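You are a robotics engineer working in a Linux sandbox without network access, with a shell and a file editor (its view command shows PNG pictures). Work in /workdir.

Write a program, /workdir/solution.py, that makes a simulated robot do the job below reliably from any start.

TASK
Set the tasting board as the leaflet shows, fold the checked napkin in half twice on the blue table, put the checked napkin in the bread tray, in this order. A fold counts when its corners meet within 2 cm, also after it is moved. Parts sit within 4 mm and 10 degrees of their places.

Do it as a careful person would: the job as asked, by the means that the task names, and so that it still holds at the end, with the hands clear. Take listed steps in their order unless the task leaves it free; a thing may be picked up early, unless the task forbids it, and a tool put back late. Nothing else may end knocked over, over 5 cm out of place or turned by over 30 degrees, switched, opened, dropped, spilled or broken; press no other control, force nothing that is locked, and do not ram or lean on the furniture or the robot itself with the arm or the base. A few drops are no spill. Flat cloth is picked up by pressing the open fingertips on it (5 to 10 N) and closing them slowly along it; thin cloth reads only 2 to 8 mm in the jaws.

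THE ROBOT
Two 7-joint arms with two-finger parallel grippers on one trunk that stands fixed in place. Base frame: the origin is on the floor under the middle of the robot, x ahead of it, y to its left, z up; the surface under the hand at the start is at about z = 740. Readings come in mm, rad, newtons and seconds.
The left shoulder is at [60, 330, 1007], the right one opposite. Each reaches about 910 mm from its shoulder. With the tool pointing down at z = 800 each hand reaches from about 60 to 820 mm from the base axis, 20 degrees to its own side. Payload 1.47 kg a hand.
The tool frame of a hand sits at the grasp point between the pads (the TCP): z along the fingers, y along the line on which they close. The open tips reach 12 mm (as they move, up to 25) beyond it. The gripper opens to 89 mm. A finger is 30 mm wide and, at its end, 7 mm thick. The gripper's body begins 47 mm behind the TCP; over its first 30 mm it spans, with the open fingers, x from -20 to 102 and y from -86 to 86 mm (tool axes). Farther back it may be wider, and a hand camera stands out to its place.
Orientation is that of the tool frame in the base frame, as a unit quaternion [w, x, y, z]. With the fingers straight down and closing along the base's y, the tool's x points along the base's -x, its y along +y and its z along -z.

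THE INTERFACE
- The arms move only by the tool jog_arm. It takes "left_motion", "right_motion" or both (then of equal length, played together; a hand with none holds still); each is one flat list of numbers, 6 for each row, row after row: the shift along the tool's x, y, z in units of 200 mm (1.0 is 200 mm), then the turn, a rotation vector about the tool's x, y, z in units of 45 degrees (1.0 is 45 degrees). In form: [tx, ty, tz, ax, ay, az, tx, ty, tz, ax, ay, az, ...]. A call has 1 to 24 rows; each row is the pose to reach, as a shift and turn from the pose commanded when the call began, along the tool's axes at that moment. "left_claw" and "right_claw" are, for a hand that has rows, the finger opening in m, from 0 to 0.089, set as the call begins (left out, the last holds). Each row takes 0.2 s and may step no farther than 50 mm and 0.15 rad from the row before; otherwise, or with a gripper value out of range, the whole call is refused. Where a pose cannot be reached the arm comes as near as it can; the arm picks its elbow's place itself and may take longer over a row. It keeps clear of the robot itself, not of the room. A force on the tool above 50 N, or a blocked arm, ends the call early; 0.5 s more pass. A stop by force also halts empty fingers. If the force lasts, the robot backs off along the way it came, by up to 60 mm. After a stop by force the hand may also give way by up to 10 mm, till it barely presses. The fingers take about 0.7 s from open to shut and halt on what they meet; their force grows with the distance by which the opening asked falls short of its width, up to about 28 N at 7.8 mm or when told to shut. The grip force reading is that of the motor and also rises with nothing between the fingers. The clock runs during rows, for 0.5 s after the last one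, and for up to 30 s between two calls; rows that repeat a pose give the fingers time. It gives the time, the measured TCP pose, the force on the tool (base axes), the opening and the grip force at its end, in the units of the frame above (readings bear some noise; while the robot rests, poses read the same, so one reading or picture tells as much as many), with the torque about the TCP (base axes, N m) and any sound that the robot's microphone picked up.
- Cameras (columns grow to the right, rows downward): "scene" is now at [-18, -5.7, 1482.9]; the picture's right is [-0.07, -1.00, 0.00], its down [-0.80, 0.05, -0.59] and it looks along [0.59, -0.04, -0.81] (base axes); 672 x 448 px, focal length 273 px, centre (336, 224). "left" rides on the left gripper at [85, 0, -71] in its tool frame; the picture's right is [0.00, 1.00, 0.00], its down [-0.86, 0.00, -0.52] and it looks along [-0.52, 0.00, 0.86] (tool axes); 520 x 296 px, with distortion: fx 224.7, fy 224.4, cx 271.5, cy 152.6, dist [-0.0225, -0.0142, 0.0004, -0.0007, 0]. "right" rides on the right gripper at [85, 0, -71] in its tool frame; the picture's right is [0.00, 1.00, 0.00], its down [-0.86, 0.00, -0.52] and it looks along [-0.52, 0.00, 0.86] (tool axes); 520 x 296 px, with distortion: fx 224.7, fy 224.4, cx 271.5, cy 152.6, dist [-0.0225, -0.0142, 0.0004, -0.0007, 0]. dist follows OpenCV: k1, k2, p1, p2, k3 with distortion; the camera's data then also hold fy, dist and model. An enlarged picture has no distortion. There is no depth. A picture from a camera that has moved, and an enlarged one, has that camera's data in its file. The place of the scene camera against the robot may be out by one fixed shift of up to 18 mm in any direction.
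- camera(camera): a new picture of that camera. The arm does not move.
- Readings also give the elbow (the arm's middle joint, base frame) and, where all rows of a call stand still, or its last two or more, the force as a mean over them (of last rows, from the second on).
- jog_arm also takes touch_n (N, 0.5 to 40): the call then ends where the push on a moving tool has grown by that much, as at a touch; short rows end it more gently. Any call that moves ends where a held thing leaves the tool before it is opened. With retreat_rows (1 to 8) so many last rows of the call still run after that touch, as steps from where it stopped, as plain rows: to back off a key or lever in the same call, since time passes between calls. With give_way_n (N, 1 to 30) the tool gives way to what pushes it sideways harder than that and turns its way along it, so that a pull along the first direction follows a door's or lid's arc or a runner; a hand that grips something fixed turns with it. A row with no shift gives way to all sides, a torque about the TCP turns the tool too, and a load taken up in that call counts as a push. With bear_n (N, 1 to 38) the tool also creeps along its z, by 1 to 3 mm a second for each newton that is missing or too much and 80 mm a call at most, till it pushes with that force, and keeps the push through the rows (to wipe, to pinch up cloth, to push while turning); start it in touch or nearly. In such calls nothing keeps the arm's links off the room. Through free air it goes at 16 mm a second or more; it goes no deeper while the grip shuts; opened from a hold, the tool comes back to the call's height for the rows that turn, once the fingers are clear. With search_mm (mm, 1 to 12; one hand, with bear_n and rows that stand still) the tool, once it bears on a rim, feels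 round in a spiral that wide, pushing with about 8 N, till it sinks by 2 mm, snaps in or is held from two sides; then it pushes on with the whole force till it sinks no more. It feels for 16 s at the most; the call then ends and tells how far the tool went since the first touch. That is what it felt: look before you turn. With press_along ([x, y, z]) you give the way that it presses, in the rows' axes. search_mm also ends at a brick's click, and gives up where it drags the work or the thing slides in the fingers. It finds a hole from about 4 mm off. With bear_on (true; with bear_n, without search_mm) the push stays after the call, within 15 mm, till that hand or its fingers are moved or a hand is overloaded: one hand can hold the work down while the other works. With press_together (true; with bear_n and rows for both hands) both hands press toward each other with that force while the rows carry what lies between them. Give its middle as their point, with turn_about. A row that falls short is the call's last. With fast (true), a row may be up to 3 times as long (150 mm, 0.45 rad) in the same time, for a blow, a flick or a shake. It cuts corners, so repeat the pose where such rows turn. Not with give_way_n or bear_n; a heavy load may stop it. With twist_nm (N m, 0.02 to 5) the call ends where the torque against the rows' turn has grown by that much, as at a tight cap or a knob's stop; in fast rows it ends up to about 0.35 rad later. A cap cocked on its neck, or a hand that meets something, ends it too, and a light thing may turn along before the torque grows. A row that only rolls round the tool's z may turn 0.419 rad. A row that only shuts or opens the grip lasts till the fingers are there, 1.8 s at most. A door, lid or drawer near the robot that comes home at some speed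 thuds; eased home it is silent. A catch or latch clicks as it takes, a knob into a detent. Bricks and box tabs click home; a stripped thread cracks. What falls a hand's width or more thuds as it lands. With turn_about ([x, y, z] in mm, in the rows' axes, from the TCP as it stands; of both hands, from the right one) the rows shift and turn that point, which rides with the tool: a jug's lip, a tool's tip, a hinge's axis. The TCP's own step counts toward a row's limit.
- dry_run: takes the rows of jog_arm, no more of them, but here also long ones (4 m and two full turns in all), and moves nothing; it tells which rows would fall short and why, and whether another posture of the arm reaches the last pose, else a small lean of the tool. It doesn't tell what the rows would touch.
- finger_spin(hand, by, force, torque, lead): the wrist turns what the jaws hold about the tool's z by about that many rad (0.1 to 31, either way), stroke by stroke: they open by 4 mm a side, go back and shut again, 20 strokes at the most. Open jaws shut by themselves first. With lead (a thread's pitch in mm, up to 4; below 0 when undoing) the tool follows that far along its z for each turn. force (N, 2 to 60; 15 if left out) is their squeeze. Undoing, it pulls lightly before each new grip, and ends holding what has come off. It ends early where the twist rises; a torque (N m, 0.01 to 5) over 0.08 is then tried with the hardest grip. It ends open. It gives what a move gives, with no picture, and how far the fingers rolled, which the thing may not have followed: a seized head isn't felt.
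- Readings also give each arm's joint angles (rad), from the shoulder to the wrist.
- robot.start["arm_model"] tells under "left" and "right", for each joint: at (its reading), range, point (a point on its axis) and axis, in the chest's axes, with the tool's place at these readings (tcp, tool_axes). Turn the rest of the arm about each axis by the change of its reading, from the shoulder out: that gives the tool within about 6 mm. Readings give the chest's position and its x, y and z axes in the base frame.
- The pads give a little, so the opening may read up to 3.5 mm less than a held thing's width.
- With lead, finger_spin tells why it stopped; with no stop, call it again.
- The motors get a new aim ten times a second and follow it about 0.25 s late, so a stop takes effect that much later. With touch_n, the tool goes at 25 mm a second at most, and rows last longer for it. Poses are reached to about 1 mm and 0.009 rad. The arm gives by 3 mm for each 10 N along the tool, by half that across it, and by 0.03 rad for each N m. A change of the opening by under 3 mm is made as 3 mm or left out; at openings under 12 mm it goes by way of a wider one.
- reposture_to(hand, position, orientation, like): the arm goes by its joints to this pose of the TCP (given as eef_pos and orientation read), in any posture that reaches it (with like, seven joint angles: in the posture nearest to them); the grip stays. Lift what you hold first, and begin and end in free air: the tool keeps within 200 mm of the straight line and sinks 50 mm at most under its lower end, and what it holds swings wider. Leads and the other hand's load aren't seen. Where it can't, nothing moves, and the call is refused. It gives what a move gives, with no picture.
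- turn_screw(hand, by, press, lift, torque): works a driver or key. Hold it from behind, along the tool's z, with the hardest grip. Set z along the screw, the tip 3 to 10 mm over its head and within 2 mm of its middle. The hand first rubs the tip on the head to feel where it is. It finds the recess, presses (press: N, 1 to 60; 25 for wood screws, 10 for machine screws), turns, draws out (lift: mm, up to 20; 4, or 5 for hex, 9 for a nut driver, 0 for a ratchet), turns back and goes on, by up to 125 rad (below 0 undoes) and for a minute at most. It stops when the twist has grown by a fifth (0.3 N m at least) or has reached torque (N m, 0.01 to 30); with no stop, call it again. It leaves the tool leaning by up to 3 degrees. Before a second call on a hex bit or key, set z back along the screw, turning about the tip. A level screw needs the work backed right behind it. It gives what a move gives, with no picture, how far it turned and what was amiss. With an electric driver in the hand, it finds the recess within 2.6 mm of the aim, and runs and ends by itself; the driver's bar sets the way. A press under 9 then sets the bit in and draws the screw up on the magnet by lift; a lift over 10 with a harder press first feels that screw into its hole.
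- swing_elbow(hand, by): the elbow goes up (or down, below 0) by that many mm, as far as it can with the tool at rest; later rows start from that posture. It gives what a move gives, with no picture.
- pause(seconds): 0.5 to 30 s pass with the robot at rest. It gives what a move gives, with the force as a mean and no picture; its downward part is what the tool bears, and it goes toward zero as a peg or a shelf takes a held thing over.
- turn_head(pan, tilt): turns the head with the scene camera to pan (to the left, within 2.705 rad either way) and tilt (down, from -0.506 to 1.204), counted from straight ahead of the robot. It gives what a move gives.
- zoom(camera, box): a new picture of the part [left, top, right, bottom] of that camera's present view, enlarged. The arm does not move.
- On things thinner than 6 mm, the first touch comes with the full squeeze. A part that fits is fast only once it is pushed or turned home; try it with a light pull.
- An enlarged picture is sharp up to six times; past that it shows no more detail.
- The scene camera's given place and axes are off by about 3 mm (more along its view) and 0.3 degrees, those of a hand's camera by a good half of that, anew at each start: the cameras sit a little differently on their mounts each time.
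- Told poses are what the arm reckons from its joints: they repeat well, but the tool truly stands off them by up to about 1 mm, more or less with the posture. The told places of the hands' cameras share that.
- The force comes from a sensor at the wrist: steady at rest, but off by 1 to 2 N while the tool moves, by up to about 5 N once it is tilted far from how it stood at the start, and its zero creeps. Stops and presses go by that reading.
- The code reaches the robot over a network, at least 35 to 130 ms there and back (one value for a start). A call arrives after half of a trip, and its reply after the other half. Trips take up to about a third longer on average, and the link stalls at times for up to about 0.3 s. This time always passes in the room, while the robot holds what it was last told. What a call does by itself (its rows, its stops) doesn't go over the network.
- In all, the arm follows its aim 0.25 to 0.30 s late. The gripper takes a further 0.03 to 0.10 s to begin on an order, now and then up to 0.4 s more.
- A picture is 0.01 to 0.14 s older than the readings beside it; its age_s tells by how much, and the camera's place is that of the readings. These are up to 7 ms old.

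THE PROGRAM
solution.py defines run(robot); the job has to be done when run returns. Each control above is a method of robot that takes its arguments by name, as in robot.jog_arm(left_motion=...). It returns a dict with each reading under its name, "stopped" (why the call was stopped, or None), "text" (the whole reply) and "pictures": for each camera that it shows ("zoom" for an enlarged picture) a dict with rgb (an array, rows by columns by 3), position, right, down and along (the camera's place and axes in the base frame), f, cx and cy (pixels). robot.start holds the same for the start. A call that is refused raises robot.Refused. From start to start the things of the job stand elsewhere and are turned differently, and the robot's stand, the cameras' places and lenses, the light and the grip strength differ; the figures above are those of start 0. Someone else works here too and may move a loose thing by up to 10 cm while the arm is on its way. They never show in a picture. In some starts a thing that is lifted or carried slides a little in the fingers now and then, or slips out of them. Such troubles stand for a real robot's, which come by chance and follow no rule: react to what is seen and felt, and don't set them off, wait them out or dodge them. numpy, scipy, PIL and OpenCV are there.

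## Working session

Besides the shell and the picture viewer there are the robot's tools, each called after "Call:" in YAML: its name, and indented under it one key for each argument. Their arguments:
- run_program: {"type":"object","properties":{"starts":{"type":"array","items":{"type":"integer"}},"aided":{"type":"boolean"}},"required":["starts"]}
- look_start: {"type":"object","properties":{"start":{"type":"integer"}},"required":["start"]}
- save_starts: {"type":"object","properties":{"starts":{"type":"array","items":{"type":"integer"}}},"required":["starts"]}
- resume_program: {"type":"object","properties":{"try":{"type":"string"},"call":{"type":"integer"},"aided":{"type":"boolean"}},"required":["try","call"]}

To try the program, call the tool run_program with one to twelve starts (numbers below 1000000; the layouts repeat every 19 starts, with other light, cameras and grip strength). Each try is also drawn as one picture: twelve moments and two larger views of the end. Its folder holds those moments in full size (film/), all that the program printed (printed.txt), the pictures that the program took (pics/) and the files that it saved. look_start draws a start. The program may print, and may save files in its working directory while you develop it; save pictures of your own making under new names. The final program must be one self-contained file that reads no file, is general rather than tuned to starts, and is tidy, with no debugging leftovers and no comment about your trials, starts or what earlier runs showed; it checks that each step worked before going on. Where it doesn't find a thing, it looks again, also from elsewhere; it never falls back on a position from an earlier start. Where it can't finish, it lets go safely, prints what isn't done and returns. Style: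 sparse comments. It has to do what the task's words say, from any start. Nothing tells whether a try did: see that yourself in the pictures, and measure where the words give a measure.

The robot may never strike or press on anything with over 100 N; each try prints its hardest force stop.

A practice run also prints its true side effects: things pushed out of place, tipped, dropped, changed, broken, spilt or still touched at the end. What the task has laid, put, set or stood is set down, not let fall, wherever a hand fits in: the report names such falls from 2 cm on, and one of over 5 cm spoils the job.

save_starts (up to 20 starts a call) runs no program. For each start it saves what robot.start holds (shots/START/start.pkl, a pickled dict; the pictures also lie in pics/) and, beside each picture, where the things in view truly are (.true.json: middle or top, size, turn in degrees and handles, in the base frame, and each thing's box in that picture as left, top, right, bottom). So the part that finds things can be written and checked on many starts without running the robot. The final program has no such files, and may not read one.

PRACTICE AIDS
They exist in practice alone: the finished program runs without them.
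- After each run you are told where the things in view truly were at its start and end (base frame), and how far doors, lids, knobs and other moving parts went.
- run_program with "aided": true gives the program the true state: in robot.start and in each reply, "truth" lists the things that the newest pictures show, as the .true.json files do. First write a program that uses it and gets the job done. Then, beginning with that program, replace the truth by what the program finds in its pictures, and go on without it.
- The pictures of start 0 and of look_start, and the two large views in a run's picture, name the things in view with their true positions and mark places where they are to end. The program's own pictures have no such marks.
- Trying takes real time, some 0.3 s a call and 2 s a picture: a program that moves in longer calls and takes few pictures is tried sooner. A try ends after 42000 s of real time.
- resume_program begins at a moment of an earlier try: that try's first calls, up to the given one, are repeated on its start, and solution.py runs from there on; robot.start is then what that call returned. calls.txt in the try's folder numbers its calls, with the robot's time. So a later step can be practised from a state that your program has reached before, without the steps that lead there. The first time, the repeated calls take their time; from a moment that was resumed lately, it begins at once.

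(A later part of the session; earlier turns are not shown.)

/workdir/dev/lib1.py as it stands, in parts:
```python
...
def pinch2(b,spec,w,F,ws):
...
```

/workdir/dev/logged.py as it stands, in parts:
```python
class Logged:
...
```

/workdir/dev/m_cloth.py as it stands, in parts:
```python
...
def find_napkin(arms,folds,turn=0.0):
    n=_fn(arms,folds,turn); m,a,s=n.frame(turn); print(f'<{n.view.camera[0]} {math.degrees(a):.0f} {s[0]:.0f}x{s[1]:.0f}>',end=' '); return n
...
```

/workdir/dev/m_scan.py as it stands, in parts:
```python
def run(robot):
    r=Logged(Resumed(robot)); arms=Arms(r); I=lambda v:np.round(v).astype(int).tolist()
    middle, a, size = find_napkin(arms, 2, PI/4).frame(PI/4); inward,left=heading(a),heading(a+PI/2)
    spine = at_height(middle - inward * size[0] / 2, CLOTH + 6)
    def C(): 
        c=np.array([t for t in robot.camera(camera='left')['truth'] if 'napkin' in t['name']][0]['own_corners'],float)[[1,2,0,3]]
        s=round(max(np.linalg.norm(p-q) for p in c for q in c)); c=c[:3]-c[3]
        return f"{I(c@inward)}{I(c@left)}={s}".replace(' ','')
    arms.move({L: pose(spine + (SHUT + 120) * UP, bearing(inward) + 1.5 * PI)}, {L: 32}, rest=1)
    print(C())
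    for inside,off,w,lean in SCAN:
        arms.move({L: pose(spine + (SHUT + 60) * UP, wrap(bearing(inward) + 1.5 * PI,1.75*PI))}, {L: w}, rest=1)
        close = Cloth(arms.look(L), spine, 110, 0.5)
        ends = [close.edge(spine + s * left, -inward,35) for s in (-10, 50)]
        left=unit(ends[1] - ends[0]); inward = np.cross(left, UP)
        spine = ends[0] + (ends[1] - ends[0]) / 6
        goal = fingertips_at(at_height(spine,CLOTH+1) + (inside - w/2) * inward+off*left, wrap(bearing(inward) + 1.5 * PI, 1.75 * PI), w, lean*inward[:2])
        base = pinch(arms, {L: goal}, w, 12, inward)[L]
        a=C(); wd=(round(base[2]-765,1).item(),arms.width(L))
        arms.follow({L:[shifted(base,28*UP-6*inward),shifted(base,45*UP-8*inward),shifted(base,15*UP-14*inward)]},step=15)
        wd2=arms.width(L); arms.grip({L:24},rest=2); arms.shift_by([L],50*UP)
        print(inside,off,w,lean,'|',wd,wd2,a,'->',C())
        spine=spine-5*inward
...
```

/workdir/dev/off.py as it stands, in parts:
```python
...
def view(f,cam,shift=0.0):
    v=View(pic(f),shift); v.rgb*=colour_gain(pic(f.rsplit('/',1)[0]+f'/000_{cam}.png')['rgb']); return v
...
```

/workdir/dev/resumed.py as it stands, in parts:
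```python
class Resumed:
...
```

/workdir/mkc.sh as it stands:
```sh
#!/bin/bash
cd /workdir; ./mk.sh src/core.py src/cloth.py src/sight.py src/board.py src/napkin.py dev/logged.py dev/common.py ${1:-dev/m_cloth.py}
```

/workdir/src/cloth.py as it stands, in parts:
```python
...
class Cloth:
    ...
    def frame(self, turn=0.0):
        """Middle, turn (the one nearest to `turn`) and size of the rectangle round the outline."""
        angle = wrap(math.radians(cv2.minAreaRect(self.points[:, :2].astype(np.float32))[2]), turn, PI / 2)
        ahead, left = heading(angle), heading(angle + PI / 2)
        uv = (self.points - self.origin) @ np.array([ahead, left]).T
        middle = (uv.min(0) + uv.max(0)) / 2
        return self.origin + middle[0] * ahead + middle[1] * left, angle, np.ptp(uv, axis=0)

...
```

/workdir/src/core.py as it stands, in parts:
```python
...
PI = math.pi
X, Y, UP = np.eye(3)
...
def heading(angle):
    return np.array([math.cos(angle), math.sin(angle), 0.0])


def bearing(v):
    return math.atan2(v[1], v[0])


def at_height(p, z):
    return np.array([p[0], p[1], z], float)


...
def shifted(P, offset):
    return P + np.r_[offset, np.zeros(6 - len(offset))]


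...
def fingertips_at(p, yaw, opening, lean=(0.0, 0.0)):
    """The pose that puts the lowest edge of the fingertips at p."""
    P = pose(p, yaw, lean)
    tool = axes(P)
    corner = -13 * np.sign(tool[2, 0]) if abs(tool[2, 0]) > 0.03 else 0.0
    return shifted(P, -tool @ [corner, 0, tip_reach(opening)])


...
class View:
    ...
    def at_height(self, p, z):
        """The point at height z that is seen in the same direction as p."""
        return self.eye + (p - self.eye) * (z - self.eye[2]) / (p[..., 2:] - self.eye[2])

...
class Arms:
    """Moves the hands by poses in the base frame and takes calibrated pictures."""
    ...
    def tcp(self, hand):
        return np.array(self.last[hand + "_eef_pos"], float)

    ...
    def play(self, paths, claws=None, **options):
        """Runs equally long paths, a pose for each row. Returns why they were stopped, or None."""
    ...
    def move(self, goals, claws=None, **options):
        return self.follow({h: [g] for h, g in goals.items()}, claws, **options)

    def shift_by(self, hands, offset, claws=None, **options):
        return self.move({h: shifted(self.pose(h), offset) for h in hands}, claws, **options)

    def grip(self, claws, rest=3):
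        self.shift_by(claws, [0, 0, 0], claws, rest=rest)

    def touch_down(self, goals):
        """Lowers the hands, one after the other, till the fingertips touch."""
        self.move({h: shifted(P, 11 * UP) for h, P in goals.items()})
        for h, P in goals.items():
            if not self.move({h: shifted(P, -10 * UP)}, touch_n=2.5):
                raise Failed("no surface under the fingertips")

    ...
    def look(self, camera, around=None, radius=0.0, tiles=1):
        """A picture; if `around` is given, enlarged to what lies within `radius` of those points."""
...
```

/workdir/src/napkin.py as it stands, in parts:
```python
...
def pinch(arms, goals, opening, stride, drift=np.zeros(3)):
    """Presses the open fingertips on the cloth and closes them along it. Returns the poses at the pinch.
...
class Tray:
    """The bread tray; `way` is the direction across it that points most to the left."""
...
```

```bash
cd /workdir; python3 - <<'EOF'
p='/workdir/dev/m_scan.py'; s=open(p).read()
s=s.replace("for inside,off,w,lean in SCAN:","lean=0\n    for inside,off,w,extra in SCAN:").replace("print(inside,off,w,lean,","print(inside,off,w,extra,")
s=s.replace("base = pinch(arms, {L: goal}, w, 12, inward)[L]","base = pinch2(arms, goal, w, inward, extra)")
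s=s[:s.index("SCAN=[")]+'''def pinch2(arms,P,w,inward,extra):
    def at(d): return shifted(P,d*inward+(arms.tcp(L)[2]-P[2])*UP)
    arms.touch_down({L:P}); arms.move({L:at(0)},rest=2,bear_n=7)
    gaps=[*np.linspace(w,14,math.ceil((w-14)/12)+1),3,3]
    for g,n in zip(gaps,gaps[1:]):
        d=(w-n)/2+extra*(w-n)/(w-3)
        arms.play({L:[at(d)]},{L:g if g>3 else 0},bear_n=7)
    arms.grip({L:0},rest=0); base=at(d); arms.move({L:shifted(base,12*UP)}); return base
SCAN=[(21,0,27,2),(21,0,27,2),(18,0,24,2),(24,0,30,2),(21,0,27,5),(18,0,24,5),(15,0,21,5),(24,0,30,5),(21,0,27,0),(27,0,33,2)]
'''
open(p,'w').write(s)
EOF
./mkc.sh dev/m_scan.py
```

```text
(no output)
```

Call:
resume_program:
  try: "087_start6"
  call: 50
  aided: true

```text
start 6: the program ran to its end; ended at 266 s after 165 calls; force stops 0; side effects: none; picture: runs/091_start6/film.png
truly, at the start (base frame, mm): beer tasting board middle [534.0, -564.0, 751.0], turned -7.0 degrees; tasting glass middle [562.0, -429.0, 784.0], turned 4.0 degrees; wheat beer card middle [320.0, -458.0, 770.0], turned -90.0 degrees; tasting glass middle [243.0, -266.0, 784.0], turned -96.0 degrees; pale beer card middle [320.0, -326.0, 770.0], turned -90.0 degrees; tasting glass middle [271.0, -533.0, 784.0], turned 89.0 degrees; amber beer card middle [320.0, -524.0, 770.0], turned -90.0 degrees; tasting glass middle [387.0, -284.0, 784.0], turned -137.0 degrees; hoppy beer card middle [320.0, -392.0, 770.0], turned -90.0 degrees; checked napkin middle [438.0, -51.0, 740.0], its own corners [[256.0, 139.0, 741.0], [251.0, -223.0, 741.0], [611.0, -235.0, 741.0], [616.0, 128.0, 741.0]], 100% lying open; blue table top [595.0, -80.0, 740.0], turned -90.0 degrees; bread tray top [493.0,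 343.0, 745.0], turned -83.0 degrees; bread tray middle [493.0, 343.0, 755.0], turned -83.0 degrees
truly, at the end (base frame, mm): beer tasting board middle [534.0, -564.0, 751.0], turned -7.0 degrees; tasting glass middle [562.0, -429.0, 784.0], turned 4.0 degrees; wheat beer card middle [320.0, -458.0, 770.0], turned -90.0 degrees; tasting glass middle [243.0, -266.0, 784.0], turned -96.0 degrees; pale beer card middle [320.0, -326.0, 770.0], turned -90.0 degrees; tasting glass middle [271.0, -533.0, 784.0], turned 89.0 degrees; amber beer card middle [320.0, -524.0, 770.0], turned -90.0 degrees; tasting glass middle [387.0, -284.0, 784.0], turned -137.0 degrees; hoppy beer card middle [320.0, -392.0, 770.0], turned -90.0 degrees; checked napkin middle [494.0, -52.0, 745.0], its own corners [[469.0, 72.0, 742.0], [465.0, 65.0, 743.0], [449.0, 57.0, 744.0], [464.0, 59.0, 741.0]], 27% lying open; blue table top [595.0, -80.0, 740.0], turned -90.0 degrees; bread tray top [493.0, 343.0, 745.0], turned -83.0 degrees; bread tray middle [493.0, 343.0, 755.0], turned -83.0 degrees
[6,5,12][2,6,3]=12
21 0 27 2 | (4.6, 2.0) 2.0 [7,5,12][2,5,3]=13 -> [7,5,12][2,6,3]=13
21 0 27 2 | (2.1, 2.0) 2.0 [5,1,12][3,7,2]=13 -> [5,1,12][2,7,2]=13
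18 0 24 2 | (1.9, 2.0) 2.0 [4,0,13][1,6,1]=14 -> [4,0,13][1,6,1]=14
24 0 30 2 | (2.2, 2.0) 2.0 [4,1,13][1,8,0]=15 -> [4,-1,13][1,7,0]=17
21 0 27 5 | (2.1, 2.0) 2.0 [4,-2,13][1,8,-1]=18 -> [5,-3,13][2,9,1]=19
18 0 24 5 | (1.9, 2.0) 2.0 [4,-2,13][1,8,-1]=18 -> [4,-3,13][2,8,1]=18
15 0 21 5 | (1.6, 2.0) 2.0 [5,-2,13][1,9,0]=19 -> [4,-4,13][2,8,1]=19
24 0 30 5 | (2.0, 2.3) 2.3 [4,-7,13][1,9,0]=22 -> [5,-8,14][1,11,1]=24
21 0 27 0 | (1.9, 2.0) 2.0 [5,-7,14][0,12,-1]=25 -> [5,-8,14][1,11,0]=24
27 0 33 2 | (1.6, 2.0) 2.0 [5,-9,14][1,15,0]=28 -> [6,-7,14][1,13,0]=25
```

Call:
resume_program:
  try: "087_start18"
  call: 50
  aided: true

```text
start 18: the program ran to its end; ended at 252 s after 165 calls; force stops 0; side effects: none; picture: runs/092_start18/film.png
truly, at the start (base frame, mm): beer tasting board middle [626.0, -311.0, 751.0], turned -85.0 degrees; tasting glass middle [494.0, -225.0, 784.0], turned 0.0 degrees; wheat beer card middle [370.0, -358.0, 770.0], turned -90.0 degrees; tasting glass middle [292.0, -270.0, 784.0], turned 32.0 degrees; pale beer card middle [370.0, -226.0, 770.0], turned -90.0 degrees; tasting glass middle [502.0, -345.0, 784.0], turned 157.0 degrees; amber beer card middle [370.0, -424.0, 770.0], turned -90.0 degrees; tasting glass middle [429.0, -526.0, 784.0], turned 22.0 degrees; hoppy beer card middle [370.0, -292.0, 770.0], turned -90.0 degrees; checked napkin middle [563.0, 48.0, 741.0], its own corners [[376.0, 233.0, 741.0], [381.0, -130.0, 741.0], [733.0, -128.0, 760.0], [735.0, 231.0, 741.0]], 100% lying open; blue table top [645.0, 20.0, 740.0], turned -90.0 degrees; bread tray top [642.0, 448.0, 745.0], turned -93.0 degrees
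truly, at the end (base frame, mm): beer tasting board middle [626.0, -311.0, 751.0], turned -85.0 degrees; tasting glass middle [494.0, -225.0, 784.0], turned 0.0 degrees; wheat beer card middle [370.0, -358.0, 770.0], turned -90.0 degrees; tasting glass middle [292.0, -270.0, 784.0], turned 32.0 degrees; pale beer card middle [370.0, -226.0, 770.0], turned -90.0 degrees; tasting glass middle [502.0, -345.0, 784.0], turned 157.0 degrees; amber beer card middle [370.0, -424.0, 770.0], turned -90.0 degrees; tasting glass middle [429.0, -526.0, 784.0], turned 22.0 degrees; hoppy beer card middle [370.0, -292.0, 770.0], turned -90.0 degrees; checked napkin middle [499.0, 2.0, 744.0], its own corners [[465.0, 130.0, 742.0], [470.0, 119.0, 744.0], [434.0, 94.0, 745.0], [463.0, 115.0, 741.0]], 27% lying open; blue table top [645.0, 20.0, 740.0], turned -90.0 degrees; bread tray top [642.0, 448.0, 745.0], turned -93.0 degrees; leaflet middle [841.0, -299.0, 873.0], turned -84.0 degrees
[2,-6,10][-6,4,5]=17
21 0 27 2 | (2.0, 2.0) 2.0 [2,-6,12][-5,7,4]=19 -> [2,-7,11][-5,6,3]=19
21 0 27 2 | (2.2, 2.0) 2.0 [3,-9,13][-5,9,3]=23 -> [3,-9,12][-5,9,4]=22
18 0 24 2 | (2.0, 2.0) 2.0 [3,-8,13][-6,10,3]=23 -> [3,-9,12][-5,10,3]=22
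24 0 30 2 | (2.4, 2.0) 2.0 [4,-8,13][-4,10,4]=22 -> [4,-9,13][-4,10,5]=22
21 0 27 5 | (2.2, 2.0) 2.0 [4,-8,13][-5,10,4]=22 -> [4,-8,13][-5,9,4]=22
18 0 24 5 | (2.0, 2.0) 2.0 [4,-9,13][-5,9,3]=23 -> [4,-9,13][-5,9,4]=22
15 0 21 5 | (1.8, 2.0) 2.0 [4,-9,13][-5,10,4]=23 -> [4,-10,13][-5,9,4]=24
24 0 30 5 | (3.1, 2.0) 2.0 [5,-8,15][-5,10,1]=24 -> [5,-8,14][-5,8,2]=24
21 0 27 0 | (2.2, 2.0) 2.0 [4,-8,15][-6,10,1]=24 -> [4,-8,14][-6,9,2]=24
27 0 33 2 | (2.5, 2.0) 2.0 [5,-19,15][-6,19,2]=39 -> [6,-29,15][-6,22,2]=48
```

```bash
cd /workdir; cat > dev/m_nudge.py <<'EOF'


def run(robot):
    import pickle
    r=Logged(Resumed(robot)); arms=Arms(r); I=lambda v:np.round(v).astype(int).tolist()
    tray=Tray(arms.look('scene')); a=bearing(-tray.way)
    middle,a,size=find_napkin(arms,2,a).frame(a); u,v=heading(a),heading(a+PI/2)
    def C():
        c=np.array([t for t in robot.camera(camera='left')['truth'] if 'napkin' in t['name']][0]['own_corners'],float)[[1,2,0,3]]
        s=round(max(np.linalg.norm(p-q) for p in c for q in c)); d=c[:3]-c[3]
        return f"{I(d@u)}{I(d@v)}={s} C3{I([(c[3]-middle)@u,(c[3]-middle)@v])} z{c[1][2]}".replace(', ',','),c
    corner=at_height(middle+u*size[0]/2+v*size[1]/2,748); data=[]
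    for iu,iv,F,push in [(45,35,3,10),(45,35,3,10),(90,35,3,10),(45,35,1.5,10),(45,35,6,10),(45,35,3,-20),(45,35,3,20),(45,35,0,0)]:
        P=fingertips_at(corner-iu*u-iv*v,a+1.5*PI,0)
        arms.move({L:shifted(P,50*UP)},{L:0},rest=2)
        s,c=C(); print(s,'| next',iu,iv,F,push); view=arms.look(L); data.append((view.__dict__,c,corner,a))
        if not F: break
        arms.touch_down({L:P}); arms.shift_by([L],[0,0,0],rest=2,bear_n=F)
        arms.shift_by([L],push*u,step=4,bear_n=F); arms.shift_by([L],20*UP)
    pickle.dump(data,open('views.pkl','wb'))
EOF
./mkc.sh dev/m_nudge.py; tail -2 runs/087_start18/calls.txt
```

```text
75 127.3 s camera
76 127.4 s camera
```

Call:
resume_program:
  try: "087_start18"
  call: 74
  aided: true

```text
start 18: the program ran to its end; ended at 194 s after 66 calls; force stops 0; side effects: none; picture: runs/093_start18/film.png
truly, at the start (base frame, mm): beer tasting board middle [626.0, -311.0, 751.0], turned -85.0 degrees; tasting glass middle [494.0, -225.0, 784.0], turned 0.0 degrees; wheat beer card middle [370.0, -358.0, 770.0], turned -90.0 degrees; tasting glass middle [292.0, -270.0, 784.0], turned 32.0 degrees; pale beer card middle [370.0, -226.0, 770.0], turned -90.0 degrees; tasting glass middle [502.0, -345.0, 784.0], turned 157.0 degrees; amber beer card middle [370.0, -424.0, 770.0], turned -90.0 degrees; tasting glass middle [429.0, -526.0, 784.0], turned 22.0 degrees; hoppy beer card middle [370.0, -292.0, 770.0], turned -90.0 degrees; checked napkin middle [563.0, 48.0, 741.0], its own corners [[376.0, 233.0, 741.0], [381.0, -130.0, 741.0], [733.0, -128.0, 760.0], [735.0, 231.0, 741.0]], 100% lying open; blue table top [645.0, 20.0, 740.0], turned -90.0 degrees; bread tray top [642.0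, 448.0, 745.0], turned -93.0 degrees
truly, at the end (base frame, mm): beer tasting board middle [626.0, -311.0, 751.0], turned -85.0 degrees; tasting glass middle [494.0, -225.0, 784.0], turned 0.0 degrees; wheat beer card middle [370.0, -358.0, 770.0], turned -90.0 degrees; tasting glass middle [292.0, -270.0, 784.0], turned 32.0 degrees; pale beer card middle [370.0, -226.0, 770.0], turned -90.0 degrees; tasting glass middle [502.0, -345.0, 784.0], turned 157.0 degrees; amber beer card middle [370.0, -424.0, 770.0], turned -90.0 degrees; tasting glass middle [429.0, -526.0, 784.0], turned 22.0 degrees; hoppy beer card middle [370.0, -292.0, 770.0], turned -90.0 degrees; checked napkin middle [663.0, 418.0, 749.0], its own corners [[733.0, 322.0, 746.0], [725.0, 322.0, 756.0], [747.0, 337.0, 754.0], [730.0, 323.0, 746.0]], 26% lying open; blue table top [645.0, 20.0, 740.0], turned -90.0 degrees; bread tray top [642.0, 448.0, 745.0], turned -93.0 degrees; bread tray middle [642.0, 448.0, 755.0], turned -93.0 degrees
[9,-21,15][-6,16,4]=38 C3[77,76] z749.0 | next 45 35 3 10
[9,-19,16][-6,16,3]=37 C3[86,75] z749.0 | next 45 35 3 10
[9,-19,15][-7,16,3]=37 C3[96,74] z750.0 | next 90 35 3 10
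[9,-18,14][-7,18,2]=37 C3[103,70] z749.0 | next 45 35 1.5 10
[5,-16,6][-5,19,5]=32 C3[111,67] z750.0 | next 45 35 6 10
[-1,-14,0][-5,18,4]=26 C3[117,67] z754.0 | next 45 35 3 -20
[8,-17,14][-5,17,1]=35 C3[100,73] z749.0 | next 45 35 3 20
[1,-14,1][-5,17,3]=27 C3[116,72] z754.0 | next 45 35 0 0
```

```bash
cd /workdir && ls && cat mkf.sh mkc.sh && wc -l src/*.py dev/*.py
```

```text
__pycache__
dev
mk.sh
mkc.sh
mkf.sh
pics
runs
shots
solution.py
src
start0
#!/bin/bash
cd /workdir; ./mk.sh src/core.py src/cloth.py src/sight.py src/board.py src/napkin.py src/main.py "$@"
#!/bin/bash
cd /workdir; ./mk.sh src/core.py src/cloth.py src/sight.py src/board.py src/napkin.py dev/logged.py dev/common.py ${1:-dev/m_cloth.py}
   462 src/board.py
    81 src/cloth.py
   383 src/core.py
    20 src/main.py
   261 src/napkin.py
   314 src/sight.py
    55 dev/b1.py
    10 dev/b2.py
    24 dev/common.py
    13 dev/dev_sum.py
    37 dev/e1.py
    37 dev/e10.py
    12 dev/e11.py
    12 dev/e12.py
    12 dev/e13.py
    22 dev/e14.py
    24 dev/e2.py
    31 dev/e3.py
    27 dev/e4.py
    34 dev/e5.py
    33 dev/e6.py
    26 dev/e7.py
    24 dev/e8.py
    22 dev/e9.py
    49 dev/f1.py
    35 dev/f2.py
    89 dev/f3.py
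    35 dev/f4.py
    15 dev/ik.py
    23 dev/lay.py
    68 dev/lib0.py
   181 dev/lib1.py
   201 dev/lib2.py
    22 dev/logged.py
    31 dev/m_board.py
    26 dev/m_cloth.py
    20 dev/m_flat.py
    16 dev/m_flat2.py
    20 dev/m_nudge.py
    12 dev/m_park.py
     7 dev/m_peek.py
    12 dev/m_peek2.py
    36 dev/m_scan.py
    29 dev/m_seat.py
    13 dev/m_slip.py
    12 dev/mont.py
    33 dev/off.py
    13 dev/resumed.py
     6 dev/t10.py
     9 dev/t11.py
    11 dev/t3.py
    14 dev/t4.py
    18 dev/t5.py
    14 dev/t6.py
    16 dev/t7.py
    19 dev/t8.py
    12 dev/t9.py
    21 dev/t_cal.py
    22 dev/t_sight.py
    23 dev/t_sight2.py
    10 dev/top.py
     7 dev/tops.py
    24 dev/viz.py
     7 dev/zs.py
  3207 total
```

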